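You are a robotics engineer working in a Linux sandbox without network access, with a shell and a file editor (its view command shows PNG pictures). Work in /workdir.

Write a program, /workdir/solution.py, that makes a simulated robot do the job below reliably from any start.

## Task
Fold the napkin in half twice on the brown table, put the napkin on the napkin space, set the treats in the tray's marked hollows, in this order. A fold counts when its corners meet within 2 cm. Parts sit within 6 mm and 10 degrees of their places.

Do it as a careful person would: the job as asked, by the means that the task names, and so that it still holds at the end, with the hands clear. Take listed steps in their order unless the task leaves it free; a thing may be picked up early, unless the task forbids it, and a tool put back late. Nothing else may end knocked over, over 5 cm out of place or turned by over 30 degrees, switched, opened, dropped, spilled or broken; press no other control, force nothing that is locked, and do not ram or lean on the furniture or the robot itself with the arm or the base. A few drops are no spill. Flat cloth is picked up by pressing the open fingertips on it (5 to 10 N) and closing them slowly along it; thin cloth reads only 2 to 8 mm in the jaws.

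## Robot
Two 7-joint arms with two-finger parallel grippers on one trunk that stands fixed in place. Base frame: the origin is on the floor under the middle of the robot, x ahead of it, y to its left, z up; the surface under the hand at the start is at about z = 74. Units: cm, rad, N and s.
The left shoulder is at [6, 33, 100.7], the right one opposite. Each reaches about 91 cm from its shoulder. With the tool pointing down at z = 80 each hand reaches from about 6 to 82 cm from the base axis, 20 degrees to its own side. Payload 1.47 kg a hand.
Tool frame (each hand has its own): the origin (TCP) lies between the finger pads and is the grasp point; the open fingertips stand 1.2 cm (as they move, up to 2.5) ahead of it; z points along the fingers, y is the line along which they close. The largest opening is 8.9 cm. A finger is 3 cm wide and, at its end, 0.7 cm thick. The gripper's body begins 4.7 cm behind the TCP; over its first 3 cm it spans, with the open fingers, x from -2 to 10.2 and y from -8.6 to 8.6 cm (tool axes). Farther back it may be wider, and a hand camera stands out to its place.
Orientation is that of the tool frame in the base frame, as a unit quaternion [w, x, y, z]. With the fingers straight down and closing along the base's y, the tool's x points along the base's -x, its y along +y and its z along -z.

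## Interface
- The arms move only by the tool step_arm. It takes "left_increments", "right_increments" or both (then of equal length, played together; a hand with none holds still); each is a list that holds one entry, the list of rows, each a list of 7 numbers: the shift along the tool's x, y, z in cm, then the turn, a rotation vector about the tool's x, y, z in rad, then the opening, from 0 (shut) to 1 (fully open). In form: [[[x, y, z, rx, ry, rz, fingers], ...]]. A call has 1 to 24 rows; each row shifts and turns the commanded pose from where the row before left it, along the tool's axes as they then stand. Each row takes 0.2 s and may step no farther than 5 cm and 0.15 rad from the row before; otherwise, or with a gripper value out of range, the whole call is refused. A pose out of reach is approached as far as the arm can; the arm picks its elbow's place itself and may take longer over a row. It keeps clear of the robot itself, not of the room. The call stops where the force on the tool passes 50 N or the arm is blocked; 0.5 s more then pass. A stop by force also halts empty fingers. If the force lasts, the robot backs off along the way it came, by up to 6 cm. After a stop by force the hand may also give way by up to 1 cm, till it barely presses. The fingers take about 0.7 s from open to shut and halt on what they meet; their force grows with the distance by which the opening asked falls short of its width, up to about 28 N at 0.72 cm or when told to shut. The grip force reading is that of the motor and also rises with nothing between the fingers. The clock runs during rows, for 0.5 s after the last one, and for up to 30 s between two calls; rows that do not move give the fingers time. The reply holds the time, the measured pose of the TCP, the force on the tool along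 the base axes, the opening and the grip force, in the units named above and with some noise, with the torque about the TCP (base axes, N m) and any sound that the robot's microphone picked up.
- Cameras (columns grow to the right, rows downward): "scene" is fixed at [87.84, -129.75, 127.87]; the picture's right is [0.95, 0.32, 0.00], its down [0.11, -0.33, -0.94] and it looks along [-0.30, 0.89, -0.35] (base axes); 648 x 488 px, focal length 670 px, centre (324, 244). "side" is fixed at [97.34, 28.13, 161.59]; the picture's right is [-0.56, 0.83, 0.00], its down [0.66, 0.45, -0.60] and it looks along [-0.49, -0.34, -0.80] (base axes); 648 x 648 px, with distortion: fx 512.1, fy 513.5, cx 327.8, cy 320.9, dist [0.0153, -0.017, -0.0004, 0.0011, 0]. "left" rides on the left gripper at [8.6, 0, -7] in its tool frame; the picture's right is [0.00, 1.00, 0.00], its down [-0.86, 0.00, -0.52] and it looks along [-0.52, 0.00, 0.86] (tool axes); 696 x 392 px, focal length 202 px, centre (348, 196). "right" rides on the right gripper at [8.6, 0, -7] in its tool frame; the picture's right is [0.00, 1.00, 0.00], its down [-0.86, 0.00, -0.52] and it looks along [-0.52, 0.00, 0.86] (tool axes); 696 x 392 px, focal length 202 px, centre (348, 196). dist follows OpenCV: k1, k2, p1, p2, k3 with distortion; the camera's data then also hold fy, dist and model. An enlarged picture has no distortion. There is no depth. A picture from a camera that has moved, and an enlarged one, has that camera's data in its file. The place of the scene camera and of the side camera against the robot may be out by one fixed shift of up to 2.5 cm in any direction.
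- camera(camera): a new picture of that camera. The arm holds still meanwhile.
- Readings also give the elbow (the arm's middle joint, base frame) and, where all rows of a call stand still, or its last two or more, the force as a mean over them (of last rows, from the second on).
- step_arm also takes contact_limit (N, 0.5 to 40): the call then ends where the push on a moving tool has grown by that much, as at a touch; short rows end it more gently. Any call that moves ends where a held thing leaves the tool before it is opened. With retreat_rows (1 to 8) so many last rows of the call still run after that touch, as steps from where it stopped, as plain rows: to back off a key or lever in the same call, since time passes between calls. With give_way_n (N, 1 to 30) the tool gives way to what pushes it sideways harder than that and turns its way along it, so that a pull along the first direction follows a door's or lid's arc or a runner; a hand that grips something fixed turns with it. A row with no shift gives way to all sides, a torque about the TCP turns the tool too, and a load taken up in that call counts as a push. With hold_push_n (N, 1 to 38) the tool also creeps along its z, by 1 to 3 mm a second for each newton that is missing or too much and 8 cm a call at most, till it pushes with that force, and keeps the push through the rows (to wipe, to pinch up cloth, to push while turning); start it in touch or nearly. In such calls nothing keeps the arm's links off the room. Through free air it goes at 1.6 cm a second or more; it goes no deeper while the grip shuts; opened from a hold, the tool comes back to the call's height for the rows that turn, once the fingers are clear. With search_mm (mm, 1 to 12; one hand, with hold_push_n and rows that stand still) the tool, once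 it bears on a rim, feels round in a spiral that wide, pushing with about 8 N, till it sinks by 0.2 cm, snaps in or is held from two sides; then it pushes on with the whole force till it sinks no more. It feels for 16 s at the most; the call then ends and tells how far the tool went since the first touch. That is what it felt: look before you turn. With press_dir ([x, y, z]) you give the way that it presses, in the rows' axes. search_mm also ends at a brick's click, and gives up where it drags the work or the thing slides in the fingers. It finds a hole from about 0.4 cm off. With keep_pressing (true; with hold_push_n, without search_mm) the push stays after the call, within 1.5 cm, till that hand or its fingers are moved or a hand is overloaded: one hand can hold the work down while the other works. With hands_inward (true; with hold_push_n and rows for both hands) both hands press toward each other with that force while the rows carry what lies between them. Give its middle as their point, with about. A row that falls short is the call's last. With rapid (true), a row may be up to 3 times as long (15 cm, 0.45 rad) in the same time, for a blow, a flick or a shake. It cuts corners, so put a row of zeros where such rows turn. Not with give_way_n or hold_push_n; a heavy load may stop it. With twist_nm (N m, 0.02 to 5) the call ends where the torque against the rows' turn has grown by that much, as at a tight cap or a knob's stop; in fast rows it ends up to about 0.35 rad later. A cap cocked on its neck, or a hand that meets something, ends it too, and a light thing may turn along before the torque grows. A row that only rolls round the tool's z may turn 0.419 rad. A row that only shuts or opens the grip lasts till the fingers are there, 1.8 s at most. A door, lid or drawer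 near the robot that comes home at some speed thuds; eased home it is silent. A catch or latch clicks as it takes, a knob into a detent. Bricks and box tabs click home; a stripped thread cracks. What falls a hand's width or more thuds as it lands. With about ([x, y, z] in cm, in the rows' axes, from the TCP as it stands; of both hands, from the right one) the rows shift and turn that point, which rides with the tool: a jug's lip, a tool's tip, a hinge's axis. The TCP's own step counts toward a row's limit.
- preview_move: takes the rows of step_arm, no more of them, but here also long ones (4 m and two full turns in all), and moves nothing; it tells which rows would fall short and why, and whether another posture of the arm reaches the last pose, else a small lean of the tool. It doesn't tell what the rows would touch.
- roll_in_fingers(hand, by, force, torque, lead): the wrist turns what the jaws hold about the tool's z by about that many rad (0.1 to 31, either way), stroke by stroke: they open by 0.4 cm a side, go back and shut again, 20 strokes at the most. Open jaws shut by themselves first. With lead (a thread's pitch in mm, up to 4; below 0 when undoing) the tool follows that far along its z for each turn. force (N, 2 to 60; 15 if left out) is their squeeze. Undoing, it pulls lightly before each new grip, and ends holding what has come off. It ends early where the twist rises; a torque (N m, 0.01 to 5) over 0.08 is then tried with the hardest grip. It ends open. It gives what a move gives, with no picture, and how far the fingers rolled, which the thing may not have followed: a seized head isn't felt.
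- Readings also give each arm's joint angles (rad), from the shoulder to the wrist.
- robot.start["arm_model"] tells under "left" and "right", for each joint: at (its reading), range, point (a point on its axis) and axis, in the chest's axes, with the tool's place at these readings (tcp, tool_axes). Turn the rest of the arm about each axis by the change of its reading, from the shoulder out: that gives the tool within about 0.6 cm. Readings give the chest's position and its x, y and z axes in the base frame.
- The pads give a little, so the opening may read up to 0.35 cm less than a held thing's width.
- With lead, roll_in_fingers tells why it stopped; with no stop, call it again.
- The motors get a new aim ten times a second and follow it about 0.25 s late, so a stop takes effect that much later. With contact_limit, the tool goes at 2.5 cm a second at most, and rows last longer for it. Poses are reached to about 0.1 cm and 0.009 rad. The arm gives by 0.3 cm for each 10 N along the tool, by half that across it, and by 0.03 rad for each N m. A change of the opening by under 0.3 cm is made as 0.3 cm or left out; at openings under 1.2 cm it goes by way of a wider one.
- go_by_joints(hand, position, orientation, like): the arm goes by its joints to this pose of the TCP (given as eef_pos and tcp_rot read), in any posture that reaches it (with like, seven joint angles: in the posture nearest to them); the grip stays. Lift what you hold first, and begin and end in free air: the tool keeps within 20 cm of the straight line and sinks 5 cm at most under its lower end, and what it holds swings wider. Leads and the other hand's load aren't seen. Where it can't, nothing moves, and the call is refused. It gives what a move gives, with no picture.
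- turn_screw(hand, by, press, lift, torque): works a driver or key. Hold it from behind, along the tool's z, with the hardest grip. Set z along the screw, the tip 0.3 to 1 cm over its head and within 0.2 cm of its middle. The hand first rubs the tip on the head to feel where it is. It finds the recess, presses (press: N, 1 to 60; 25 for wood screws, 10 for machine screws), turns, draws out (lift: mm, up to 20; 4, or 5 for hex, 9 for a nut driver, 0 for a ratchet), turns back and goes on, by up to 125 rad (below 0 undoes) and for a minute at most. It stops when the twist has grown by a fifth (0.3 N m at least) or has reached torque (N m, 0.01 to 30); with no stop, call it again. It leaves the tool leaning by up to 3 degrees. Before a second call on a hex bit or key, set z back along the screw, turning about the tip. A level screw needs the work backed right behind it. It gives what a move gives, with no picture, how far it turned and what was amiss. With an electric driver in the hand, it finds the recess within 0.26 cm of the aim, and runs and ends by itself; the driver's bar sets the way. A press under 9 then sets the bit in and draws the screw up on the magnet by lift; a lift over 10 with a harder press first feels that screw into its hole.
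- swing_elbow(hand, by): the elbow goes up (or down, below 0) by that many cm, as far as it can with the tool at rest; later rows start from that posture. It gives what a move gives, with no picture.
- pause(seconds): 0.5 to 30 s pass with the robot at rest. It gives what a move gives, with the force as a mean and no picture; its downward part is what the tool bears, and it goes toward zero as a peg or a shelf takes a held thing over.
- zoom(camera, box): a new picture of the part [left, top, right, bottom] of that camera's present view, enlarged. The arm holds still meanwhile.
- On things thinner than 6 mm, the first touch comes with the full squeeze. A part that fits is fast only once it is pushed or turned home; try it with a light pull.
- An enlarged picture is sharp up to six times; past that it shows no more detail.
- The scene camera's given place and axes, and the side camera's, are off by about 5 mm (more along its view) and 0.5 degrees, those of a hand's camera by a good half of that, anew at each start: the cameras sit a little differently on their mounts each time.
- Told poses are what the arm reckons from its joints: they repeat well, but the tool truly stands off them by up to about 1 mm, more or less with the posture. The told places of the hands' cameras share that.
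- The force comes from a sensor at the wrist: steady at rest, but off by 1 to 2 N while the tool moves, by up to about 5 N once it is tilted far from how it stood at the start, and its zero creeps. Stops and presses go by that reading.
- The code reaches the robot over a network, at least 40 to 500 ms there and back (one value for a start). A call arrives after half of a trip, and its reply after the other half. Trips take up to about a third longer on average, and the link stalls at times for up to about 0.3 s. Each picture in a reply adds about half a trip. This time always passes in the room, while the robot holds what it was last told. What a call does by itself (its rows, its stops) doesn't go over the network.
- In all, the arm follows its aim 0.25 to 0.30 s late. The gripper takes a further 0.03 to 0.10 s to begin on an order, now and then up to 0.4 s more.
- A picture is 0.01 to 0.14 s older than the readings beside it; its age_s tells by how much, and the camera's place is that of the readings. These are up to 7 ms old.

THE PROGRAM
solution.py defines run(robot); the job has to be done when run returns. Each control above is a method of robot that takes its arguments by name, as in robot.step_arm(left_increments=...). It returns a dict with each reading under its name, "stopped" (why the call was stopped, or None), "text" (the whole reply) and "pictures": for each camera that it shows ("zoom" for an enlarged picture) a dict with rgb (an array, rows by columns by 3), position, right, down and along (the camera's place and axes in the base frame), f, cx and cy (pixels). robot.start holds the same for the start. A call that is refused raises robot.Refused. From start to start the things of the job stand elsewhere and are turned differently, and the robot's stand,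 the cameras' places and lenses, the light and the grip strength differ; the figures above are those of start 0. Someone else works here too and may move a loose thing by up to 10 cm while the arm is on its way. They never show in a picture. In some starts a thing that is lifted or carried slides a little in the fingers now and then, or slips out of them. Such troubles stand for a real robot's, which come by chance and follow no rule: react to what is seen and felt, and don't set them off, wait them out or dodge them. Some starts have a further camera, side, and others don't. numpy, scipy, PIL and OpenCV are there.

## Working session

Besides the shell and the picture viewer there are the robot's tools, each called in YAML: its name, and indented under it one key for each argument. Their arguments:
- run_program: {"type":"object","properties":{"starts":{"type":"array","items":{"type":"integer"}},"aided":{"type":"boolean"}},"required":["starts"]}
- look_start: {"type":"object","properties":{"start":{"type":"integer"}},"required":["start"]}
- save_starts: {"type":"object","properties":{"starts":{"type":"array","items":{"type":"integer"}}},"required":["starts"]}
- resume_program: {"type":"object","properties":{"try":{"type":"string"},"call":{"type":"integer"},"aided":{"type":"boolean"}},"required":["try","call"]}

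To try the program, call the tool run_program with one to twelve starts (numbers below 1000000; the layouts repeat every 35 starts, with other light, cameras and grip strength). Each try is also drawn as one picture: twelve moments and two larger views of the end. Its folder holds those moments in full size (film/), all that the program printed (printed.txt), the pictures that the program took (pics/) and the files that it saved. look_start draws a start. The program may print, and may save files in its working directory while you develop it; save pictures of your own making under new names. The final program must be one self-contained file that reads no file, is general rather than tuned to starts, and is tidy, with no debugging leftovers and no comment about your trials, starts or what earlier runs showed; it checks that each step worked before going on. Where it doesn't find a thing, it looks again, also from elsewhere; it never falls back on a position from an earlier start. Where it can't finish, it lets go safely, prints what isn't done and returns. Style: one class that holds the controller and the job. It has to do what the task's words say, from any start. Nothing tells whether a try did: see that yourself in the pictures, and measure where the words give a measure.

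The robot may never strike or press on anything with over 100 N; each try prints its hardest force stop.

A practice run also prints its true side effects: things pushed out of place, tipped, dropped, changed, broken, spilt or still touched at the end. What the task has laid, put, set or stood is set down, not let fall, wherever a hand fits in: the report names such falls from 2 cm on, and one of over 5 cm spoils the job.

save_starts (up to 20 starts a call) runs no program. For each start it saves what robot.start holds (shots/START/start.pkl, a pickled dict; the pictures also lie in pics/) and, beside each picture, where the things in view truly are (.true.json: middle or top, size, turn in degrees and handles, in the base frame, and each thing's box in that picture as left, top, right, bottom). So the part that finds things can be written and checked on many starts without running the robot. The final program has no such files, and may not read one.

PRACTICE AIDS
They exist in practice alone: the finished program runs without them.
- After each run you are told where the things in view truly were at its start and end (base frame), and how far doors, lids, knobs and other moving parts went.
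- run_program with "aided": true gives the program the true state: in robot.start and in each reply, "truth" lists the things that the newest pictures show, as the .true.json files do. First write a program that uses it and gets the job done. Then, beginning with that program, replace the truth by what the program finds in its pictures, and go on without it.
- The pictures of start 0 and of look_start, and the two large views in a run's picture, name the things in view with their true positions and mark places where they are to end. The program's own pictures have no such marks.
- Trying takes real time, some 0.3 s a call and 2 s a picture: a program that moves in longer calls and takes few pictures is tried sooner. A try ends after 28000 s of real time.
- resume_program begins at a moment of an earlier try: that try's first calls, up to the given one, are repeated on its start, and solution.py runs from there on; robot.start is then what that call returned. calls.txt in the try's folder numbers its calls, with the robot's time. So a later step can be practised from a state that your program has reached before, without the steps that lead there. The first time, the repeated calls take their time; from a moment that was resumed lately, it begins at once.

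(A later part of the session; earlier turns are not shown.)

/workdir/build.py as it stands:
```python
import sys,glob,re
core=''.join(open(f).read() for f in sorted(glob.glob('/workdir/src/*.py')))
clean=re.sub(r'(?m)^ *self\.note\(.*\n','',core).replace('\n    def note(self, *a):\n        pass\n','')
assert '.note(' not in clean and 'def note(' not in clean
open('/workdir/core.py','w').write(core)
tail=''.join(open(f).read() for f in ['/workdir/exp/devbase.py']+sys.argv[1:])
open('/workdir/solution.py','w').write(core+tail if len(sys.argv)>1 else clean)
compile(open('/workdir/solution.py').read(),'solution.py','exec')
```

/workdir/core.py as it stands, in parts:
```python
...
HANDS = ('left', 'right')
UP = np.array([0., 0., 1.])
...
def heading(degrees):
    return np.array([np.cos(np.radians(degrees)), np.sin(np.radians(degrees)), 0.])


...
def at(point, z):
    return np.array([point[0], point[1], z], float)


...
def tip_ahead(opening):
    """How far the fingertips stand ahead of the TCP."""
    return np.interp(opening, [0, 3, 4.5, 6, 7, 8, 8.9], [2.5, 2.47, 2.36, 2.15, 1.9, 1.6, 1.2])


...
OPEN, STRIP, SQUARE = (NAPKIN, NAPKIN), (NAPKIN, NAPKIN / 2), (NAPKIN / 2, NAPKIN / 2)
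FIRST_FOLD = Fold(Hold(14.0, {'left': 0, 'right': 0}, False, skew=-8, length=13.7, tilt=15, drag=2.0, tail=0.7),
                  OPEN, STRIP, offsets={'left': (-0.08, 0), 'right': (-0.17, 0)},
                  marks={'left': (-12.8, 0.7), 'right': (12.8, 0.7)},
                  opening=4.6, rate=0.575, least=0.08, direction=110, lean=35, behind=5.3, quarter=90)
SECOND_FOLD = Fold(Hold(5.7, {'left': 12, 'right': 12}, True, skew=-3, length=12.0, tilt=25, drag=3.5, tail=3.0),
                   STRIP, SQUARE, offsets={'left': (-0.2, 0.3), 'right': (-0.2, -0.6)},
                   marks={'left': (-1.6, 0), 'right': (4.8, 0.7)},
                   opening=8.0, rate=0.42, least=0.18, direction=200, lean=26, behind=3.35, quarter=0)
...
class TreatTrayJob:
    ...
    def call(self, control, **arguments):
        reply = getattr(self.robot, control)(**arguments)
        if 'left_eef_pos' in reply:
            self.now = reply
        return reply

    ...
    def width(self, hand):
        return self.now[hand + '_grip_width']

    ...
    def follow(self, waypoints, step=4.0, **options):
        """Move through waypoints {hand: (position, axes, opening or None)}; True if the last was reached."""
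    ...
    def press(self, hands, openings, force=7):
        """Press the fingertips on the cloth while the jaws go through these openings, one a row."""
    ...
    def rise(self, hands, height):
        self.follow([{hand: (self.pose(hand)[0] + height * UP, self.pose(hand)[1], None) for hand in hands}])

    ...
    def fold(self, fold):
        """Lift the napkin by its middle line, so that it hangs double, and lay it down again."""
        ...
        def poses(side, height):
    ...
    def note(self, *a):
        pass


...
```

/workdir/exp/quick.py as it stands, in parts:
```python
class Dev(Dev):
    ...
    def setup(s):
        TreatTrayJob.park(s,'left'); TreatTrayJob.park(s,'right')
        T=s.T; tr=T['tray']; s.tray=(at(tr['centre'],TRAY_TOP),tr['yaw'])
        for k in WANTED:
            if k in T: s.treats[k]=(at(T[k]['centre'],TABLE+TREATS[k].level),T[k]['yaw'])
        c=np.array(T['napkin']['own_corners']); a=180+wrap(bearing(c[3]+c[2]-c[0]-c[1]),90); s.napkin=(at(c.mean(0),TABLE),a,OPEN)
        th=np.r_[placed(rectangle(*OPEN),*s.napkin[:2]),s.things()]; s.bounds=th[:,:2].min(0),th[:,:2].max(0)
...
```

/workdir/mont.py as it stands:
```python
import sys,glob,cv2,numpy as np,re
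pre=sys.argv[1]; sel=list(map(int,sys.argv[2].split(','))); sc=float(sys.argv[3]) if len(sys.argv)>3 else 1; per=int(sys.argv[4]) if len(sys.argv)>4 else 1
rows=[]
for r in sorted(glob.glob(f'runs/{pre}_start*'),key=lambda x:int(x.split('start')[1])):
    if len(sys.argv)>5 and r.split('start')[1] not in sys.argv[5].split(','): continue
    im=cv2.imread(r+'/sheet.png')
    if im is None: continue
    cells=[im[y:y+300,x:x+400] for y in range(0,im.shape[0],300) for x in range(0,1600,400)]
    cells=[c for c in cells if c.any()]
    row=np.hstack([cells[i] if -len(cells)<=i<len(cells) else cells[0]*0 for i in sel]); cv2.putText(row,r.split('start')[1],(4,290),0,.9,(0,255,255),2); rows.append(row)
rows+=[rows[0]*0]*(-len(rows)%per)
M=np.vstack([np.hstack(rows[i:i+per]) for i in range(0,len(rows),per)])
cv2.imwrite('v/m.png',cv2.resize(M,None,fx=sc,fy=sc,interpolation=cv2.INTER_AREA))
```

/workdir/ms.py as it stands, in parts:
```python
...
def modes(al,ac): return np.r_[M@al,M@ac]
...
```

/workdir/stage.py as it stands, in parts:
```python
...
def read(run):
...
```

run_program:
  starts: [4655,4694,4730,4767,4828,4864,4865,4904,4940,4977,5038,5049]
  aided: true

```text
start 4655: the program ran to its end; ended at 148 s after 76 calls; force stops 0; side effects: none; picture: runs/072_start4655/film.png
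truly, at the start (base frame, cm): napkin middle [50.6, 17.4, 74.2], its own corners [[34.8, 33.2, 74.0], [34.2, 2.1, 74.0], [66.2, 1.1, 74.1], [66.8, 33.1, 74.0]], 100% lying open; brown table top [66.0, -5.0, 74.0], turned -90.0 degrees; napkin space top [47.1, -22.0, 74.8], turned -94.0 degrees; wooden treat tray middle [46.5, -31.1, 74.9], turned -94.0 degrees; small milk bottle middle [65.7, -58.3, 79.2], turned 145.0 degrees; mince pie middle [78.3, -30.0, 75.4], turned -69.0 degrees; small orange middle [68.8, -30.3, 76.2], turned 134.0 degrees; small apple middle [78.0, -13.7, 76.4], turned -91.0 degrees; carrot middle [64.8, -11.9, 75.1], turned 25.0 degrees
truly, at the end (base frame, cm): napkin middle [47.7, -21.7, 75.1], its own corners [[55.7, -15.2, 74.8], [56.5, -16.6, 74.8], [56.0, -15.9, 74.8], [55.5, -15.9, 74.9]], 23% lying open; brown table top [66.0, -5.0, 74.0], turned -90.0 degrees; napkin space top [47.1, -22.0, 74.8], turned -94.0 degrees; wooden treat tray middle [46.5, -31.1, 74.9], turned -94.0 degrees; small milk bottle middle [65.7, -58.3, 79.2], turned 145.0 degrees; mince pie middle [78.3, -30.0, 75.4], turned -69.0 degrees; small orange middle [68.8, -30.3, 76.2], turned 134.0 degrees; small apple middle [78.0, -13.7, 76.4], turned -91.0 degrees; carrot middle [64.8, -11.9, 75.1], turned 25.0 degrees
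strip 0.3 square 1.0 square 0.9 tray 1.6 real 578

start 4694: the program ran to its end; ended at 157 s after 77 calls; force stops 0; side effects: none; picture: runs/072_start4694/film.png
truly, at the start (base frame, cm): napkin middle [47.6, 19.6, 74.2], its own corners [[37.4, 39.5, 74.0], [27.4, 10.0, 74.0], [57.5, -0.6, 74.1], [67.8, 29.7, 74.0]], 100% lying open; brown table top [61.0, -5.0, 74.0], turned -90.0 degrees; napkin space top [41.6, -18.1, 74.8], turned -90.0 degrees; wooden treat tray middle [41.6, -27.2, 74.9], turned -90.0 degrees; small milk bottle middle [67.2, -25.6, 79.2], turned 177.0 degrees; mince pie middle [73.5, -44.6, 75.4], turned 123.0 degrees; small orange middle [60.3, -48.5, 76.2], turned 57.0 degrees; small apple middle [58.7, -37.7, 76.4], turned -168.0 degrees; carrot middle [69.2, -11.1, 75.1], turned 17.0 degrees; blue greeting card middle [87.0, 7.0, 79.3], turned -81.0 degrees
truly, at the end (base frame, cm): napkin middle [42.0, -17.9, 75.1], its own corners [[48.8, -10.4, 74.8], [50.4, -11.7, 74.9], [49.8, -11.3, 74.8], [49.3, -10.7, 74.8]], 24% lying open; brown table top [61.0, -5.0, 74.0], turned -90.0 degrees; napkin space top [41.6, -18.1, 74.8], turned -90.0 degrees; wooden treat tray middle [41.6, -27.2, 74.9], turned -90.0 degrees; small milk bottle middle [67.2, -25.6, 79.2], turned 177.0 degrees; mince pie middle [73.5, -44.6, 75.4], turned 123.0 degrees; small orange middle [60.3, -48.5, 76.2], turned 57.0 degrees; small apple middle [58.7, -37.7, 76.4], turned -168.0 degrees; carrot middle [69.2, -11.1, 75.1], turned 17.0 degrees
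strip 0.5 square 1.8 square 1.9 tray 2.1 real 678

start 4730: the program ran to its end; ended at 163 s after 82 calls; force stops 0; side effects: none; picture: runs/072_start4730/film.png
truly, at the start (base frame, cm): napkin middle [58.3, 21.1, 74.2], its own corners [[47.5, 40.7, 74.0], [38.4, 11.0, 74.0], [68.8, 1.2, 74.1], [78.2, 31.7, 74.0]], 100% lying open; brown table top [71.0, -5.0, 74.0], turned -90.0 degrees; napkin space top [52.2, -12.8, 74.8], turned -90.0 degrees; wooden treat tray middle [52.3, -22.0, 74.9], turned -90.0 degrees; small milk bottle middle [65.3, -48.9, 79.2], turned -101.0 degrees; mince pie middle [85.8, -33.3, 75.4], turned -131.0 degrees; small orange middle [77.8, -23.9, 76.2], turned -39.0 degrees; small apple middle [67.7, -60.7, 76.4], turned 44.0 degrees; carrot middle [68.9, -15.4, 75.1], turned -10.0 degrees
truly, at the end (base frame, cm): napkin middle [53.0, -12.4, 75.1], its own corners [[60.9, -5.8, 74.9], [60.7, -5.2, 74.8], [60.9, -6.0, 74.8], [61.1, -6.5, 75.0]], 23% lying open; brown table top [71.0, -5.0, 74.0], turned -90.0 degrees; napkin space top [52.2, -12.8, 74.8], turned -90.0 degrees; wooden treat tray middle [52.3, -22.0, 74.9], turned -90.0 degrees; small milk bottle middle [65.3, -48.9, 79.2], turned -101.0 degrees; mince pie middle [85.8, -33.3, 75.4], turned -131.0 degrees; small orange middle [77.8, -23.9, 76.2], turned -39.0 degrees; small apple middle [67.7, -60.7, 76.4], turned 44.0 degrees; carrot middle [68.9, -15.4, 75.1], turned -10.0 degrees
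strip 0.2 square 0.9 square 1.0 tray 1.4 real 607

start 4767: the program ran to its end; ended at 161 s after 77 calls; force stops 0; side effects: none; picture: runs/072_start4767/film.png
truly, at the start (base frame, cm): napkin middle [56.4, 20.9, 74.2], its own corners [[35.8, 29.6, 74.0], [47.0, 0.6, 74.0], [77.0, 11.8, 74.1], [65.4, 41.6, 74.0]], 100% lying open; brown table top [66.0, -5.0, 74.0], turned -90.0 degrees; napkin space top [44.4, -21.4, 74.8], turned -87.0 degrees; wooden treat tray middle [44.8, -30.5, 74.9], turned -87.0 degrees; small milk bottle middle [65.6, -55.0, 79.2], turned 137.0 degrees; mince pie middle [64.4, -28.0, 75.4], turned -146.0 degrees; small orange middle [66.1, -45.3, 76.2], turned 88.0 degrees; small apple middle [81.1, -13.1, 76.4], turned 45.0 degrees; carrot middle [69.7, -16.3, 75.1], turned -17.0 degrees
truly, at the end (base frame, cm): napkin middle [44.6, -21.7, 75.1], its own corners [[52.1, -14.6, 74.8], [51.2, -13.7, 74.8], [51.0, -13.6, 74.8], [52.3, -15.0, 74.9]], 23% lying open; brown table top [66.0, -5.0, 74.0], turned -90.0 degrees; napkin space top [44.4, -21.4, 74.8], turned -87.0 degrees; wooden treat tray middle [44.8, -30.5, 74.9], turned -87.0 degrees; small milk bottle middle [65.6, -55.0, 79.2], turned 137.0 degrees; mince pie middle [64.4, -28.0, 75.4], turned -146.0 degrees; small orange middle [66.1, -45.3, 76.2], turned 88.0 degrees; small apple middle [81.1, -13.1, 76.4], turned 45.0 degrees; carrot middle [69.7, -16.3, 75.1], turned -17.0 degrees
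strip 0.3 square 1.3 square 1.3 tray 1.9 real 688

start 4828: the program ran to its end; ended at 168 s after 77 calls; force stops 0; side effects: none; picture: runs/072_start4828/film.png
truly, at the start (base frame, cm): napkin middle [40.2, 9.9, 74.2], its own corners [[23.2, 24.5, 74.0], [25.1, -6.6, 74.0], [57.0, -5.1, 74.1], [55.1, 26.8, 74.0]], 100% lying open; brown table top [56.0, -5.0, 74.0], turned -90.0 degrees; napkin space top [36.5, -25.0, 74.8], turned -90.0 degrees; wooden treat tray middle [36.4, -34.1, 74.9], turned -90.0 degrees; small milk bottle middle [60.2, -40.3, 79.2], turned -14.0 degrees; mince pie middle [66.6, -31.0, 75.4], turned 65.0 degrees; small orange middle [62.1, -51.7, 76.2], turned -74.0 degrees; small apple middle [55.8, -22.8, 76.4], turned 85.0 degrees; carrot middle [60.6, -9.1, 75.1], turned -14.0 degrees; blue greeting card middle [82.0, 7.0, 79.3], turned -81.0 degrees
truly, at the end (base frame, cm): napkin middle [36.9, -25.1, 75.1], its own corners [[44.3, -18.4, 74.8], [44.9, -19.1, 74.8], [44.6, -18.7, 74.8], [44.1, -17.6, 74.8]], 23% lying open; brown table top [56.0, -5.0, 74.0], turned -90.0 degrees; napkin space top [36.5, -25.0, 74.8], turned -90.0 degrees; wooden treat tray middle [36.4, -34.1, 74.9], turned -90.0 degrees; small milk bottle middle [60.2, -40.3, 79.2], turned -14.0 degrees; mince pie middle [66.6, -31.0, 75.4], turned 65.0 degrees; small orange middle [62.1, -51.7, 76.2], turned -74.0 degrees; small apple middle [55.8, -22.8, 76.4], turned 85.0 degrees; carrot middle [60.6, -9.1, 75.1], turned -14.0 degrees
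strip 0.8 square 1.3 square 0.9 tray 1.7 real 677

start 4864: the program ran to its end; ended at 150 s after 77 calls; force stops 0; side effects: none; picture: runs/072_start4864/film.png
truly, at the start (base frame, cm): napkin middle [51.3, 14.0, 74.2], its own corners [[33.3, 27.2, 74.0], [37.5, -3.6, 74.0], [69.2, 0.3, 74.1], [64.9, 32.0, 74.0]], 100% lying open; brown table top [61.0, -10.0, 74.0], turned -90.0 degrees; napkin space top [41.1, -32.7, 74.8], turned -93.0 degrees; wooden treat tray middle [40.6, -41.9, 74.9], turned -93.0 degrees; small milk bottle middle [66.5, -55.1, 79.2], turned -174.0 degrees; mince pie middle [76.2, -25.4, 75.4], turned 138.0 degrees; small orange middle [58.7, -46.0, 76.2], turned -75.0 degrees; small apple middle [62.9, -26.7, 76.4], turned 93.0 degrees; carrot middle [68.2, -10.8, 75.1], turned 21.0 degrees; blue greeting card middle [87.0, 2.0, 79.3], turned -81.0 degrees
truly, at the end (base frame, cm): napkin middle [41.5, -33.4, 75.1], its own corners [[49.6, -27.2, 74.8], [49.1, -27.2, 74.8], [48.1, -27.1, 74.8], [49.7, -27.3, 74.9]], 21% lying open; brown table top [61.0, -10.0, 74.0], turned -90.0 degrees; napkin space top [41.1, -32.7, 74.8], turned -93.0 degrees; wooden treat tray middle [40.6, -41.9, 74.9], turned -93.0 degrees; small milk bottle middle [66.5, -55.1, 79.2], turned -174.0 degrees; mince pie middle [76.2, -25.4, 75.4], turned 138.0 degrees; small orange middle [58.7, -46.0, 76.2], turned -75.0 degrees; small apple middle [62.9, -26.7, 76.4], turned 93.0 degrees; carrot middle [68.2, -10.8, 75.1], turned 21.0 degrees
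strip 0.4 square 1.3 square 1.3 tray 1.6 real 678

start 4865: the program ran to its end; ended at 134 s after 78 calls; force stops 0; side effects: none; picture: runs/072_start4865/film.png
truly, at the start (base frame, cm): napkin middle [50.6, 17.4, 74.2], its own corners [[34.8, 33.2, 74.0], [34.2, 2.1, 74.0], [66.2, 1.1, 74.1], [66.8, 33.1, 74.0]], 100% lying open; brown table top [66.0, -5.0, 74.0], turned -90.0 degrees; napkin space top [47.1, -22.0, 74.8], turned -94.0 degrees; wooden treat tray middle [46.5, -31.1, 74.9], turned -94.0 degrees; small milk bottle middle [65.7, -58.3, 79.2], turned 145.0 degrees; mince pie middle [78.3, -30.0, 75.4], turned -69.0 degrees; small orange middle [68.8, -30.3, 76.2], turned 134.0 degrees; small apple middle [78.0, -13.7, 76.4], turned -91.0 degrees; carrot middle [64.8, -11.9, 75.1], turned 25.0 degrees
truly, at the end (base frame, cm): napkin middle [47.6, -21.7, 75.2], its own corners [[56.4, -16.5, 74.9], [56.0, -15.9, 74.9], [55.7, -16.6, 74.8], [56.0, -16.6, 74.9]], 21% lying open; brown table top [66.0, -5.0, 74.0], turned -90.0 degrees; napkin space top [47.1, -22.0, 74.8], turned -94.0 degrees; wooden treat tray middle [46.5, -31.1, 74.9], turned -94.0 degrees; small milk bottle middle [65.7, -58.3, 79.2], turned 145.0 degrees; mince pie middle [78.3, -30.0, 75.4], turned -69.0 degrees; small orange middle [68.8, -30.3, 76.2], turned 134.0 degrees; small apple middle [78.0, -13.7, 76.4], turned -91.0 degrees; carrot middle [64.8, -11.9, 75.1], turned 25.0 degrees
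strip 0.3 square 1.2 square 1.1 tray 0.8 real 595

start 4904: the program ran to its end; ended at 160 s after 77 calls; force stops 0; side effects: none; picture: runs/072_start4904/film.png
truly, at the start (base frame, cm): napkin middle [47.6, 19.6, 74.2], its own corners [[37.4, 39.5, 74.0], [27.4, 10.0, 74.0], [57.5, -0.6, 74.1], [67.8, 29.7, 74.0]], 100% lying open; brown table top [61.0, -5.0, 74.0], turned -90.0 degrees; napkin space top [41.6, -18.1, 74.8], turned -90.0 degrees; wooden treat tray middle [41.6, -27.2, 74.9], turned -90.0 degrees; small milk bottle middle [67.2, -25.6, 79.2], turned 177.0 degrees; mince pie middle [73.5, -44.6, 75.4], turned 123.0 degrees; small orange middle [60.3, -48.5, 76.2], turned 57.0 degrees; small apple middle [58.7, -37.7, 76.4], turned -168.0 degrees; carrot middle [69.2, -11.1, 75.1], turned 17.0 degrees
truly, at the end (base frame, cm): napkin middle [42.3, -17.8, 75.1], its own corners [[50.1, -11.0, 74.8], [50.3, -11.6, 74.8], [49.4, -11.3, 74.8], [49.9, -11.3, 74.9]], 23% lying open; brown table top [61.0, -5.0, 74.0], turned -90.0 degrees; napkin space top [41.6, -18.1, 74.8], turned -90.0 degrees; wooden treat tray middle [41.6, -27.2, 74.9], turned -90.0 degrees; small milk bottle middle [67.2, -25.6, 79.2], turned 177.0 degrees; mince pie middle [73.5, -44.6, 75.4], turned 123.0 degrees; small orange middle [60.3, -48.5, 76.2], turned 57.0 degrees; small apple middle [58.7, -37.7, 76.4], turned -168.0 degrees; carrot middle [69.2, -11.1, 75.1], turned 17.0 degrees
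strip 0.5 square 0.6 square 0.7 tray 0.9 real 647

start 4940: the program ran to its end; ended at 178 s after 81 calls; force stops 0; side effects: none; picture: runs/072_start4940/film.png
truly, at the start (base frame, cm): napkin middle [58.3, 21.1, 74.2], its own corners [[47.5, 40.7, 74.0], [38.4, 11.0, 74.0], [68.8, 1.2, 74.1], [78.2, 31.7, 74.0]], 100% lying open; brown table top [71.0, -5.0, 74.0], turned -90.0 degrees; napkin space top [52.2, -12.9, 74.8], turned -90.0 degrees; wooden treat tray middle [52.3, -22.0, 74.9], turned -90.0 degrees; small milk bottle middle [65.3, -48.9, 79.2], turned -101.0 degrees; mince pie middle [85.8, -33.3, 75.4], turned -131.0 degrees; small orange middle [77.8, -24.0, 76.2], turned -39.0 degrees; small apple middle [67.6, -60.7, 76.4], turned 44.0 degrees; carrot middle [68.9, -15.4, 75.1], turned -10.0 degrees
truly, at the end (base frame, cm): napkin middle [53.0, -12.9, 75.2], its own corners [[60.6, -6.2, 74.9], [60.7, -6.1, 74.9], [60.8, -6.1, 74.8], [60.8, -6.9, 75.1]], 22% lying open; brown table top [71.0, -5.0, 74.0], turned -90.0 degrees; napkin space top [52.2, -12.9, 74.8], turned -90.0 degrees; wooden treat tray middle [52.3, -22.0, 74.9], turned -90.0 degrees; small milk bottle middle [65.3, -48.9, 79.2], turned -101.0 degrees; mince pie middle [85.8, -33.3, 75.4], turned -131.0 degrees; small orange middle [77.8, -24.0, 76.2], turned -39.0 degrees; small apple middle [67.6, -60.7, 76.4], turned 44.0 degrees; carrot middle [68.9, -15.4, 75.1], turned -10.0 degrees
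strip 0.3 square 0.9 square 1.0 tray 0.9 real 650

start 4977: the program ran to its end; ended at 169 s after 77 calls; force stops 0; side effects: none; picture: runs/072_start4977/film.png
truly, at the start (base frame, cm): napkin middle [56.4, 20.9, 74.2], its own corners [[35.8, 29.6, 74.0], [47.0, 0.6, 74.0], [77.0, 11.8, 74.1], [65.4, 41.6, 74.0]], 100% lying open; brown table top [66.0, -5.0, 74.0], turned -90.0 degrees; napkin space top [44.4, -21.4, 74.8], turned -87.0 degrees; wooden treat tray middle [44.8, -30.5, 74.9], turned -87.0 degrees; small milk bottle middle [65.6, -55.0, 79.2], turned 137.0 degrees; mince pie middle [64.4, -28.0, 75.4], turned -146.0 degrees; small orange middle [66.1, -45.3, 76.2], turned 88.0 degrees; small apple middle [81.1, -13.1, 76.4], turned 45.0 degrees; carrot middle [69.7, -16.3, 75.1], turned -17.0 degrees
truly, at the end (base frame, cm): napkin middle [44.9, -21.7, 75.1], its own corners [[52.1, -15.0, 74.9], [52.5, -15.2, 74.9], [52.1, -14.5, 74.8], [52.6, -14.9, 74.8]], 22% lying open; brown table top [66.0, -5.0, 74.0], turned -90.0 degrees; napkin space top [44.4, -21.4, 74.8], turned -87.0 degrees; wooden treat tray middle [44.8, -30.5, 74.9], turned -87.0 degrees; small milk bottle middle [65.6, -55.0, 79.2], turned 137.0 degrees; mince pie middle [64.4, -28.0, 75.4], turned -146.0 degrees; small orange middle [66.1, -45.3, 76.2], turned 88.0 degrees; small apple middle [81.1, -13.1, 76.4], turned 45.0 degrees; carrot middle [69.7, -16.3, 75.1], turned -17.0 degrees
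strip 0.5 square 0.9 square 0.9 tray 0.8 real 689

start 5038: the program ran to its end; ended at 171 s after 77 calls; force stops 0; side effects: none; picture: runs/072_start5038/film.png
truly, at the start (base frame, cm): napkin middle [40.2, 9.9, 74.2], its own corners [[23.2, 24.5, 74.0], [25.1, -6.6, 74.0], [57.0, -5.1, 74.1], [55.1, 26.8, 74.0]], 100% lying open; brown table top [56.0, -5.0, 74.0], turned -90.0 degrees; napkin space top [36.5, -25.0, 74.8], turned -90.0 degrees; wooden treat tray middle [36.4, -34.1, 74.9], turned -90.0 degrees; small milk bottle middle [60.2, -40.3, 79.2], turned -14.0 degrees; mince pie middle [66.6, -31.0, 75.4], turned 65.0 degrees; small orange middle [62.1, -51.8, 76.2], turned -74.0 degrees; small apple middle [55.7, -22.8, 76.4], turned 85.0 degrees; carrot middle [60.6, -9.1, 75.1], turned -14.0 degrees; white greeting card middle [82.0, -51.0, 79.3], turned -106.0 degrees; blue greeting card middle [82.0, 7.0, 79.3], turned -81.0 degrees
truly, at the end (base frame, cm): napkin middle [36.8, -25.1, 75.1], its own corners [[43.7, -18.0, 74.8], [44.4, -19.0, 74.8], [44.2, -18.9, 74.8], [43.7, -17.2, 74.8]], 22% lying open; brown table top [56.0, -5.0, 74.0], turned -90.0 degrees; napkin space top [36.5, -25.0, 74.8], turned -90.0 degrees; wooden treat tray middle [36.4, -34.1, 74.9], turned -90.0 degrees; small milk bottle middle [60.2, -40.3, 79.2], turned -14.0 degrees; mince pie middle [66.6, -31.0, 75.4], turned 65.0 degrees; small orange middle [62.1, -51.8, 76.2], turned -74.0 degrees; small apple middle [55.7, -22.8, 76.4], turned 85.0 degrees; carrot middle [60.6, -9.1, 75.1], turned -14.0 degrees
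strip 0.6 square 1.9 square 2.0 tray 1.9 real 674

start 5049: the program ran to its end; ended at 158 s after 77 calls; force stops 0; side effects: none; picture: runs/072_start5049/film.png
truly, at the start (base frame, cm): napkin middle [44.9, 19.4, 74.2], its own corners [[28.7, 34.8, 74.0], [29.0, 3.7, 74.0], [60.9, 3.6, 74.1], [60.6, 35.5, 74.0]], 100% lying open; brown table top [61.0, -5.0, 74.0], turned -90.0 degrees; napkin space top [40.6, -24.9, 74.8], turned -90.0 degrees; wooden treat tray middle [40.6, -34.0, 74.9], turned -90.0 degrees; small milk bottle middle [58.3, -16.3, 79.2], turned -78.0 degrees; mince pie middle [67.8, -21.0, 75.4], turned -178.0 degrees; small orange middle [61.1, -39.9, 76.2], turned 114.0 degrees; small apple middle [58.9, -31.1, 76.4], turned -89.0 degrees; carrot middle [68.6, -6.7, 75.1], turned 22.0 degrees; white greeting card middle [87.0, -51.0, 79.3], turned -106.0 degrees
truly, at the end (base frame, cm): napkin middle [41.2, -24.6, 75.1], its own corners [[48.4, -17.4, 74.9], [48.7, -17.8, 74.9], [48.5, -18.0, 74.8], [48.3, -17.5, 75.0]], 22% lying open; brown table top [61.0, -5.0, 74.0], turned -90.0 degrees; napkin space top [40.6, -24.9, 74.8], turned -90.0 degrees; wooden treat tray middle [40.6, -34.0, 74.9], turned -90.0 degrees; small milk bottle middle [58.3, -16.3, 79.2], turned -78.0 degrees; mince pie middle [67.8, -21.0, 75.4], turned -178.0 degrees; small orange middle [61.1, -39.9, 76.2], turned 114.0 degrees; small apple middle [58.9, -31.1, 76.4], turned -89.0 degrees; carrot middle [68.6, -6.7, 75.1], turned 22.0 degrees
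strip 0.2 square 0.6 square 0.5 tray 0.6 real 653
```

```bash
cd /workdir && cat > cr.py <<'E'
import sys,glob,re,numpy as np
from ms import modes
G={};ST={}
for r in sorted(glob.glob(f'runs/{sys.argv[1]}*')):
    t=open(r+'/log.txt').read(); d={}
    for tag,g,al,ac,z,top in re.findall(r'OFF (\S+) gap ([\d.]+) along \[(.*?)\] across \[(.*?)\] z \[(.*?)\] top (\S+)',t):
        al,ac,z=(np.array(x.split(),float) for x in(al,ac,z))
        if tag=='pinched': al=-np.abs(al)
        d[tag]=np.r_[modes(al,ac),float(top)]; G.setdefault(tag,[]).append(d[tag])
    st=re.findall(r'STRIP (\S+) \[(.*?)\] edge (\S+) top (\S+)',t)
    for tag,v,e,top in st: ST.setdefault(tag,[]).append(np.r_[np.array(v.split(),float),float(e),float(top)])
    print(r[-4:],re.findall(r' VAR (.*)',t)[0],'/'.join(re.findall(r'pinch \(\(left ([\d.]+)\) \(right ([\d.]+)\)\)',t)[-1]),'free',d.get('free'),'tray',d.get('tray'),re.findall(r' scoop (.*)',t))
for k,v in ST.items(): print(k,np.mean(v,0),np.std(v,0))
last=None
for k,v in G.items():
    v=np.array(v); print('%-8s'%k,len(v),v.mean(0),v.std(0),end=' ')
    if last is not None and len(last)==len(v): print('chg sd',(v-last).std(0)[:6],end='')
    print(); last=v
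E
python cr.py 072; python mont.py 072 2>/dev/null; ls v/m.png
```

```text
4655 iron 0.23/0.19 free [-0.33 -0.79  0.12 -0.57 -0.13  0.05 75.80] tray [-0.65 -0.71  0.67 -0.70  0.15  0.54 76.40] ['0.27']
4694 iron 0.24/0.20 free [-0.64 -0.28  0.10 -1.25 -0.43  0.28 75.50] tray [-0.95 -0.30  0.40 -1.05 -0.50  0.60 76.20] ['0.28']
4730 iron 0.29/0.29 free [ 0.27 -0.32 -0.73  0.01 -0.31 -0.60 75.90] tray [ 0.55 -0.70 -0.80  0.20 -0.20 -0.20 76.70] ['0.24']
4767 iron 0.32/0.20 free [ 0.33 -0.35 -0.68  0.62 -0.08 -0.38 75.80] tray [ 1.20 -0.41  0.11  1.04 -0.18  0.19 76.80] ['0.20']
4828 iron 0.25/0.22 free [-0.16  0.73  0.27 -0.41 -0.06  0.43 75.80] tray [-0.90  0.80  0.40 -0.55  0.20  0.30 76.30] ['0.22']
4864 iron 0.29/0.22 free [ 0.03 -0.18 -0.24  0.95  0.07  0.51 76.70] tray [ 0.04 -0.09  0.05  1.05 -0.10  1.00 76.40] ['0.25']
4865 iron 0.23/0.21 free [-0.19 -0.08 -1.14  0.33  0.35 -0.20 75.90] tray [ 0.23 -0.03 -0.72  0.36  0.40  0.25 76.70] ['0.21']
4904 iron 0.33/0.23 free [-0.24 -0.13 -0.32 -0.34 -0.06  0.01 75.60] tray [-0.30 -0.30  0.30  0.15  0.20  0.90 76.10] ['0.33']
4940 iron 0.25/0.22 free [ 0.07 -0.52 -0.56 -0.23 -0.24 -0.65 76.10] tray [ 0.45 -0.70  0.00 -0.05 -0.20 -0.10 76.50] ['0.32']
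4977 iron 0.28/0.20 free [-0.35  0.01  0.06 -0.51 -0.54 -0.12 75.50] tray [ 0.11  0.07  0.72  0.04 -0.51  0.36 76.90] ['0.20']
5038 iron 0.27/0.20 free [-0.90 -0.21 -0.36 -0.99 -0.56 -0.39 75.60] tray [-1.35  0.80  0.10 -0.60  0.00  0.20 76.30] ['0.20']
5049 iron 0.53/0.29 free [ 0.40 -0.38 -0.04  0.06 -0.18 -0.09 75.50] tray [-0.45 -0.10 -0.20 -0.25  0.10  0.20 76.50] ['0.24']
laid [ 0.15 -0.14 -0.10  0.22 13.26 75.35] [ 0.28  0.21  0.20  0.12  0.07  0.27]
ironed [ 0.13 -0.17 -0.13  0.28 13.22 75.03] [ 0.27  0.23  0.18  0.11  0.09  0.17]
pinched  12 [ 0.65 -0.16  0.00 -0.47 -0.20  0.10 77.26] [ 0.51  0.28  0.27  0.65  0.22  0.17  0.05] 
free     12 [-0.14 -0.21 -0.29 -0.19 -0.18 -0.10 75.81] [ 0.38  0.35  0.40  0.61  0.25  0.36  0.33] chg sd [ 0.21  0.16  0.32  0.21  0.15  0.33]
slid     12 [-0.19 -0.24 -0.35 -0.19 -0.22 -0.09 75.76] [ 0.43  0.32  0.38  0.59  0.29  0.35  0.19] chg sd [ 0.17  0.07  0.13  0.06  0.12  0.08]
scooped  12 [-0.07 -0.29 -0.24 -0.12 -0.20  0.04 75.83] [ 0.59  0.34  0.39  0.70  0.26  0.42  0.33] chg sd [ 0.26  0.08  0.21  0.14  0.10  0.20]
d4       12 [-0.05 -0.25 -0.01 -0.10 -0.10  0.16 77.82] [ 0.66  0.42  0.43  0.63  0.27  0.36  0.37] chg sd [ 0.16  0.16  0.12  0.13  0.10  0.11]
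d8       12 [-0.15 -0.23 -0.03 -0.16 -0.04  0.16 78.52] [ 0.71  0.46  0.47  0.64  0.27  0.35  0.34] chg sd [ 0.09  0.10  0.09  0.09  0.08  0.06]
d11      12 [-0.12 -0.21 -0.01 -0.12 -0.05  0.21 78.59] [ 0.69  0.45  0.54  0.62  0.28  0.35  0.33] chg sd [ 0.09  0.06  0.09  0.06  0.07  0.07]
d14      12 [-0.23 -0.16  0.00 -0.13 -0.05  0.21 78.03] [ 0.68  0.47  0.46  0.64  0.28  0.34  0.25] chg sd [ 0.10  0.07  0.09  0.08  0.11  0.09]
d17      12 [-0.09 -0.16  0.12  0.01 -0.06  0.35 77.22] [ 0.69  0.47  0.49  0.58  0.30  0.34  0.34] chg sd [ 0.08  0.06  0.11  0.10  0.07  0.14]
tray     12 [-0.17 -0.14  0.09 -0.03 -0.05  0.35 76.48] [ 0.70  0.49  0.46  0.62  0.27  0.34  0.24] chg sd [ 0.05  0.07  0.07  0.09  0.06  0.11]
v/m.png
```

```bash
cd /workdir && cat exp/inst.py | head -40; cat rec.py | head -40; cat rec2.py rec3.py | head -70; ls runs/05[5-9]*/rec.pkl | wc -l
```

```text
class Dev(Dev):
    level=False
    def lead(s,hold,steps):
        TreatTrayJob.lead(s,hold,steps)
        if s.napkin[2]!=OPEN: s.rec('lead',steps[-1][:2])
    def corners(s):
        s.call('zoom',camera='scene',box=[0,0,648,488]); return np.array(s.T['napkin']['own_corners'])
    def rec(s,tag,extra=None,look=True):
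        d=dict(tag=tag,extra=extra,napkin=s.napkin,t=s.now['time_s'],stopped=s.now.get('stopped'))
        for h in HANDS: d[h]=dict(pose=s.pose(h),F=np.array(s.now[h+'_ft_force']),T=np.array(s.now[h+'_torque']),w=s.width(h),q=s.now[h+'_joint angles'],spare=s.spare_reach(h,*s.pose(h)))
        if look: d['c']=s.corners()
        s.R=getattr(s,'R',[])+[d]; pickle.dump(s.R,open('rec.pkl','wb'))
    def see_napkin(s):
        try: return super().see_napkin()
        finally: s.rec('seen',look=False); s.R[-1]['c']=np.array(s.T['napkin']['own_corners']); pickle.dump(s.R,open('rec.pkl','wb'))
    def pinch(self,poses,opening,rate):
        if self.napkin[2]==OPEN: return super().pinch(poses,opening,rate)
        sunk = tip_ahead(0) - tip_ahead(opening) - 0.9
        self.follow([{hand: (position + sunk * axes[:, 2] + z * UP, axes, opening)
                      for hand, (position, axes, _) in poses.items()} for z in (5, 0, 0, 0)])
        self.rec('above',poses,False); zero={h:np.array(self.now[h+'_torque']) for h in poses}
        still=[0]*6+[opening/FULL_OPENING]
        self.call('step_arm',hold_push_n=7,**{h+'_increments':[[still]*5] for h in poses}); self.rec('pressed',look=False)
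        for _ in range(2*self.level):
            tq={h:float((self.now[h+'_torque']-zero[h])@self.pose(h)[1][:,0]) for h in poses}
            self.call('step_arm',hold_push_n=7,**{h+'_increments':[[[0,0,0,.06*tq[h],0,0,still[-1]]]+[still]*3] for h in poses}); self.rec('levelled',look=False)
        openings = np.r_[np.linspace(opening, 0, round(opening / rate) + 1)[1:], 0, 0]; openings=openings[:-6:1].tolist()+[.6,0,0,0]; openings=np.array(openings)
        for _ in range(6):
            rows = [[[0] * 6 + [width / FULL_OPENING] for width in openings[:16]]]
            reply = self.call('step_arm', hold_push_n=7, **{hand + '_increments': rows for hand in poses})
            self.rec('closing',look=not reply['stopped'])
            if reply['stopped']:
                openings = openings[openings < max(map(self.width, poses))]
                self.call('step_arm',hold_push_n=7,**{h+'_increments':[[[0]*6+[min(1,self.width(h)/FULL_OPENING)]]*3] for h in poses})
            else: openings=openings[16:]
            if not len(openings): break
        self.opening.update(dict.fromkeys(poses, 0.))
        self.note('pinch', [(hand, self.width(hand)) for hand in poses])
    def move_napkin(s):
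        super().move_napkin(); d=s.napkin[1]; t=s.T['napkin']
import sys,glob,pickle,numpy as np
from core import *
np.set_printoptions(precision=2,suppress=True,linewidth=220,floatmode='fixed')
for r in sorted(glob.glob(f'runs/{sys.argv[1]}_*/rec.pkl')):
    if len(sys.argv)>2 and r.split('start')[1][:-8] not in sys.argv[2:]: continue
    R=pickle.load(open(r,'rb')); k=[i for i,d in enumerate(R) if d['tag']=='above']
    if not k: continue
    z=R[k[0]]; c0=R[k[0]-1]['c']; m,a,_=z['napkin']; B=np.c_[heading(a),heading(a+90),UP]; print(r, 'spare %.1f'%z['right']['spare'])
    for d in R[k[0]:]:
        if d['tag'] in('lead','seen'): break
        s='%-8s'%d['tag']
        for h in HANDS:
            p,ax=d[h]['pose']; P,AX,_=z['extra'][h]; tip=p+tip_ahead(d[h]['w'])*ax[:,2]-(P+2.5*AX[:,2])
            s+=' | w%.2f %s roll%5.2f F%s T%5.2f'%(d[h]['w'],tip@B,np.degrees(ax[2,1]),((d[h]['F']-z[h]['F'])@B).round(1),(d[h]['T']-z[h]['T'])@ax[:,0])
        if 'c' in d: e=(d['c']-c0)@B; s+='\n      draw %s side %s'%(np.abs(e[:,0]),e[:,1])
        print(s,'STOP' if d['stopped'] else '')
import sys,glob,pickle,numpy as np
from core import *
np.set_printoptions(precision=1,suppress=True,linewidth=220,floatmode='fixed')
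for r in sorted(glob.glob(f'runs/{sys.argv[1]}_*/rec.pkl')):
    if len(sys.argv)>2 and r.split('start')[1][:-8] not in sys.argv[2:]: continue
    R=pickle.load(open(r,'rb')); k=[i for i,d in enumerate(R) if d['tag']=='above']
    if not k: continue
    print(r)
    for d in R[k[0]:]:
        if 'c' not in d: continue
        tips=np.array([d[h]['pose'][0]+2.5*d[h]['pose'][1][:,2] for h in HANDS])
        if d['tag']=='seen': m,a=d['napkin'][:2]
        elif d['tag']=='lead' and d['napkin'][2]==SQUARE: m,a=tips[1],d['extra'][1]
        else: m=tips.mean(0); a=bearing(tips[1]-tips[0])-90
        e=(d['c']-m)@np.c_[heading(a),heading(a+90),UP]
        print('  %-8s'%d['tag'],'al',e[:,0],'ac',e[:,1],'z',e[:,2],'dist',np.hypot(e[:,0],e[:,2]),'w %.2f %.2f'%(d['left']['w'],d['right']['w']))
import sys,glob,pickle,numpy as np
from core import *
np.set_printoptions(precision=1,suppress=True,linewidth=220,floatmode='fixed',sign=' ')
for p in sys.argv[1:]:
  for r in sorted(glob.glob(f'runs/{p}_*')):
    try: R=pickle.load(open(r+'/rec.pkl','rb'))
    except: continue
    if R[-1]['napkin'][0][2]<74.5 or R[-1]['tag']!='seen': continue
    out=[]
    sq=[d for d in R if d['tag']=='seen' and d['napkin'][2]==SQUARE and d['napkin'][0][2]<74.5][-1]
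    for d,a in (sq,sq['napkin'][1]),(R[-2],R[-1]['napkin'][1]),(R[-1],R[-1]['napkin'][1]):
        k=(d['c']-d['c'].mean(0))@np.c_[heading(a),heading(a+90),UP]
        out.append('%s%s %.1f'%(k[:,0],k[:,1],max(np.linalg.norm(p-q) for p in k for q in k)))
    print(r[5:8],r[-4:],'w%.2f'%R[-2]['right']['w'],' '.join(out))
60
```

```bash
cd /workdir && cat src/c_camera.py; ls runs/070_start3780/pics | grep -v json | head -30
```

```text
    # ------------------------------------------------------------- cameras

    def projection(self, picture, mount=None):
        """3 x 4 camera matrix of a hand's picture, with the camera's mounting error taken out."""
        mount = self.mount[picture['hand']] if mount is None else mount
        told = np.array([picture['right'], picture['down'], picture['along']])
        axes = Rotation.from_rotvec(mount[3:]).as_matrix() @ told
        lens = np.array([[picture['f'], 0, picture['cx'] - 0.5], [0, picture['f'], picture['cy'] - 0.5], [0, 0, 1]])
        return lens @ np.c_[axes, -axes @ (picture['position'] + told.T @ mount[:3])]

    def pixels(self, picture, points, mount=None):
        matrix = self.projection(picture, mount)
        seen = np.asarray(points) @ matrix[:, :3].T + matrix[:, 3]
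        return seen[..., :2] / seen[..., 2:]

    def on_plane(self, picture, pixels, z):
        matrix = self.projection(picture)
        inverse = np.linalg.inv(matrix[:, :3])
        eye = -inverse @ matrix[:, 3]
        pixels = np.asarray(pixels, float)
        rays = np.concatenate([pixels, np.ones_like(pixels[..., :1])], axis=-1) @ inverse.T
        return eye + rays * (z - eye[2]) / rays[..., 2:]

    def shoot(self, hand, target, radius):
        """Enlarged picture of a ball of this radius round the target, from where the hand is."""
        position, axes = self.pose(hand)
        corners = target + radius * np.array([heading(a) for a in range(0, 360, 30)])
        x, y, z = ((corners - position) @ axes - CAMERA_IN_TOOL).T
        depth = np.maximum(0.856 * z - 0.517 * x, 1)
        lens = self.robot.start['pictures'][hand]
        size = np.array(lens['rgb'].shape[1::-1])
        seen = lens['f'] * np.c_[y, -0.856 * x - 0.517 * z] / depth[:, None] + [lens['cx'], lens['cy']]
        low, high = np.clip(seen.min(0), 0, size), np.clip(seen.max(0), 0, size)
        extent = size * np.clip(np.max((high - low) / size), 1 / 6, 1)
        low = np.clip((low + high - extent) / 2, 0, size - extent)
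        reply = self.call('zoom', camera=hand, box=np.r_[low, low + extent].round().astype(int).tolist())
        return dict(reply['pictures']['zoom'], hand=hand)

    def viewpoint(self, hand, target, distance, swing=0., slant=0.):
        """Pose from which the camera sees the target; swing turns the hand, slant leans it aside and out of glare."""
        out = self.outward(hand, target)
        overhead = leaning(out + 90, slant) @ leaning(out + swing + 180, 14) @ pointing_down(out + swing)
        for lean in range(0, 50, 4):
            axes = leaning(out + 180, lean) @ overhead
            position = target - axes @ (distance * CLEAR_RAY + CAMERA_IN_TOOL)
            if self.spare_reach(hand, position, axes) > 2:
                break
        return position, axes

    def look(self, hand, target, radius, distance, swing=0., slant=0.):
        self.travel(hand, *self.viewpoint(hand, target, distance, swing, slant))
        return self.shoot(hand, target, radius)

    def sample(self, picture, points, blur=0.):
        """Colours at a 2-D array of places, smoothed over about blur cm; NaN outside the picture."""
        image = picture['rgb'].astype(np.float32)
        sigma = blur * picture['f'] / np.linalg.norm(points.reshape(-1, 3).mean(0) - picture['position'])
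        if sigma > 0.3:
            image = cv2.GaussianBlur(image, (0, 0), sigma)
        return cv2.remap(image, self.pixels(picture, points).astype(np.float32), None, cv2.INTER_LINEAR,
                         borderValue=(np.nan,) * 3)

    def top_view(self, picture, centre, angle, half, scale):
        """The picture laid flat on the centre's level: rows run along the bearing, columns to its left."""
        along, across = (np.arange(-round(h * scale), round(h * scale) + 1) / scale for h in half)
        places = centre + along[:, None, None] * heading(angle) + across[None, :, None] * heading(angle + 90)
        return self.sample(picture, places, 0.4 / scale), places

000_left.png
000_right.png
000_scene.png
000_side.png
018_zoom.png
022_zoom.png
034_zoom.png
035_zoom.png
036_zoom.png
040_zoom.png
041_zoom.png
044_zoom.png
045_zoom.png
046_zoom.png
050_zoom.png
059_zoom.png
067_zoom.png
075_zoom.png
077_zoom.png
082_zoom.png
```

```bash
cd /workdir && python - <<'E'
import cv2,numpy as np
ims=[cv2.imread(f'runs/070_start3780/pics/{n}_zoom.png') for n in ('035','036','045','046')]
print([i.shape for i in ims])
ims=[cv2.resize(i,(800,450),interpolation=cv2.INTER_AREA) for i in ims]
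cv2.imwrite('v/m.png',np.vstack([np.hstack(ims[:2]),np.hstack(ims[2:])]))
E
```

```text
[(392, 696, 3), (392, 696, 3), (392, 696, 3), (392, 696, 3)]
```

View /workdir/v/m.png

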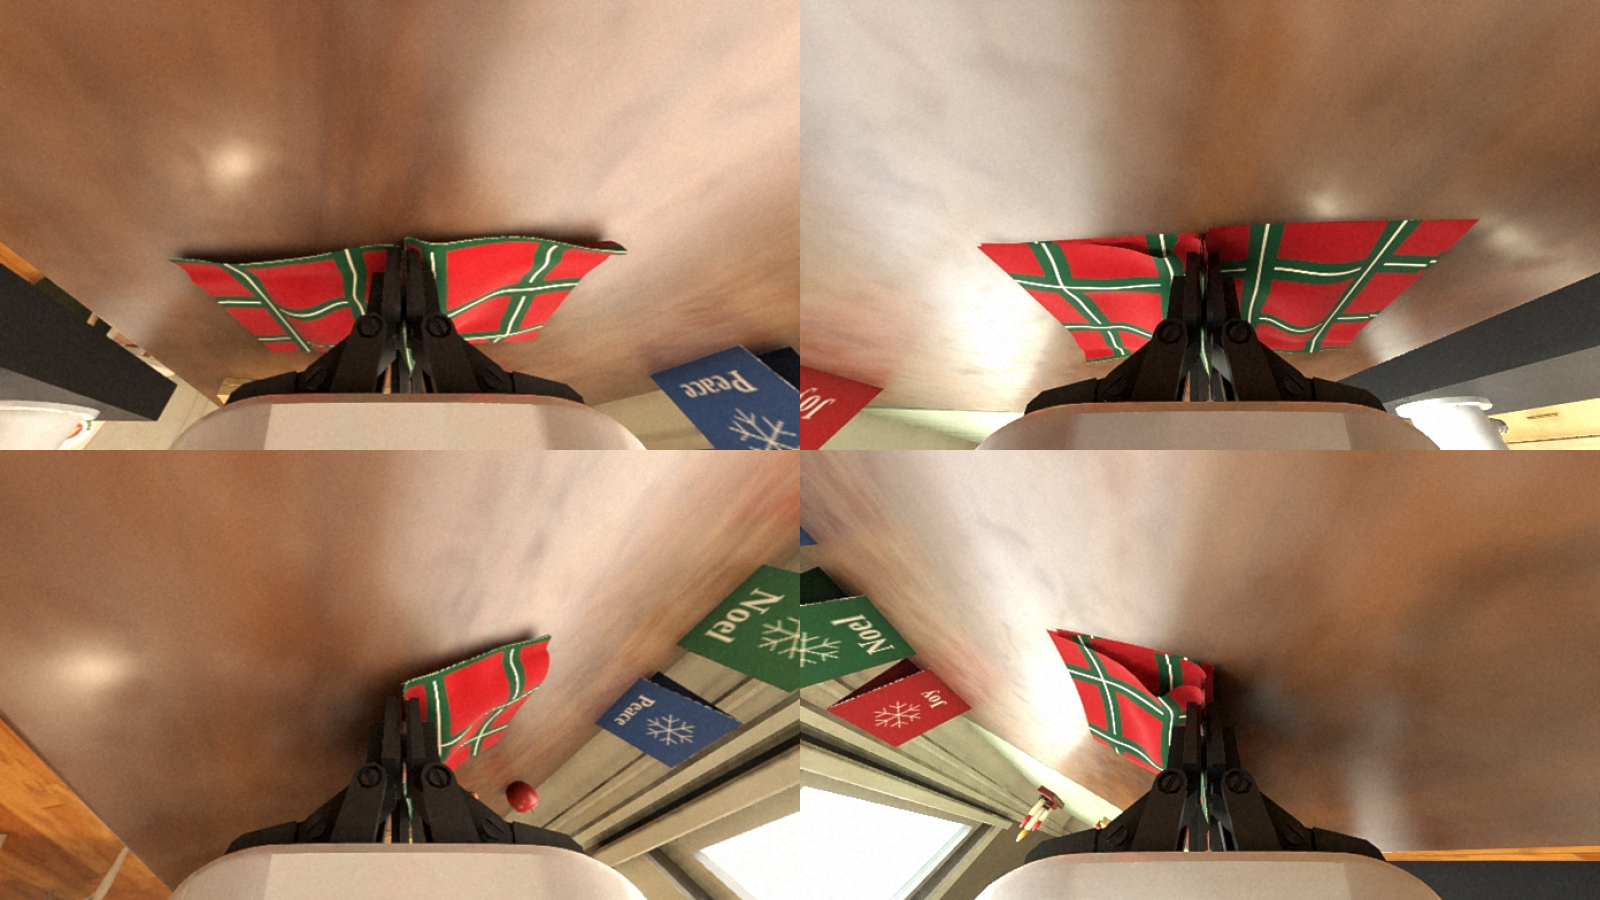

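```bash
cd /workdir && cat > exp/rp.py <<'E'
class Dev(Dev):
    def make_way(s): pass
    def corners(s,c=None):
        s.call('zoom',camera='scene',box=[0,0,648,488]); return np.array(s.T['napkin']['own_corners'])
    def offs(s,tag,tip,a):
        c=s.corners(); k=(c-at(tip,74))@np.c_[heading(a),heading(a+90),UP]
        s.note('OFF',tag,'gap',max(np.linalg.norm(p-q) for p in c for q in c),'along',k[:,0].round(2),'across',k[:,1].round(2),'z',k[:,2].round(1),'top',s.T['napkin']['top_z'],'w',s.width('left'),s.width('right'))
    def held(s,tag):
        l,r=(p+tip_ahead(0)*a[:,2] for p,a in map(s.pose,HANDS)); s.offs(tag,(l+r)/2,s.napkin[1])
    def lay(s,hold,stages):
        end,d,lean=stages[-1][-1]; super().lay(hold,stages)
        if s.napkin[2]==STRIP: s.offs('free',end,d)
    def lead(s,hold,steps): TreatTrayJob.lead(s,hold,steps)
    def pinch(s,fold,poses):
        TreatTrayJob.pinch(s,fold,poses)
        if fold.size==OPEN: return
        s.held('p0'); rng=np.random.default_rng(s.start_no); W=s.wide; a=s.napkin[1]
        for i in 1,2,3:
            s.press(HANDS,np.r_[np.linspace(1.2,W,round(W/.5)),W]); s.rise(HANDS,1.2); s.held('o%d'%i)
            d={h:rng.choice([-.45,0,.45]) for h in HANDS}; s.note('SHIFT',d['left'],d['right'])
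            TreatTrayJob.follow(s,[{h:(p+(tip_ahead(0)-tip_ahead(W)-.9)*ax[:,2]+d[h]*heading(a),ax,W) for h,(p,ax,_) in poses.items()}]*2)
            s.press(HANDS,np.r_[[W]*3,np.linspace(W,0,round(W/fold.rate)+1),0,0]); s.held('p%d'%i)
@guarded
def run(j):
    j.wide=(8.,4.)[j.start_no//35%2]; j.note('VAR',j.wide)
    j.setup(); j.fold(FIRST_FOLD._replace(hold=FIRST_FOLD.hold._replace(skew=-6))); j.fold(SECOND_FOLD._replace(hold=SECOND_FOLD.hold._replace(skew=-3)))
    print(*j.gaps,'real %.0f'%(time.time()-j.t0))
E
python build.py exp/quick.py exp/rp.py; python -c "print([35*k+l for k,l in zip(range(145,157),(0,4,5,7,33,34,4,0,7,5,34,33))])"
```

```text
[5075, 5114, 5150, 5187, 5248, 5284, 5289, 5320, 5362, 5395, 5459, 5493]
```

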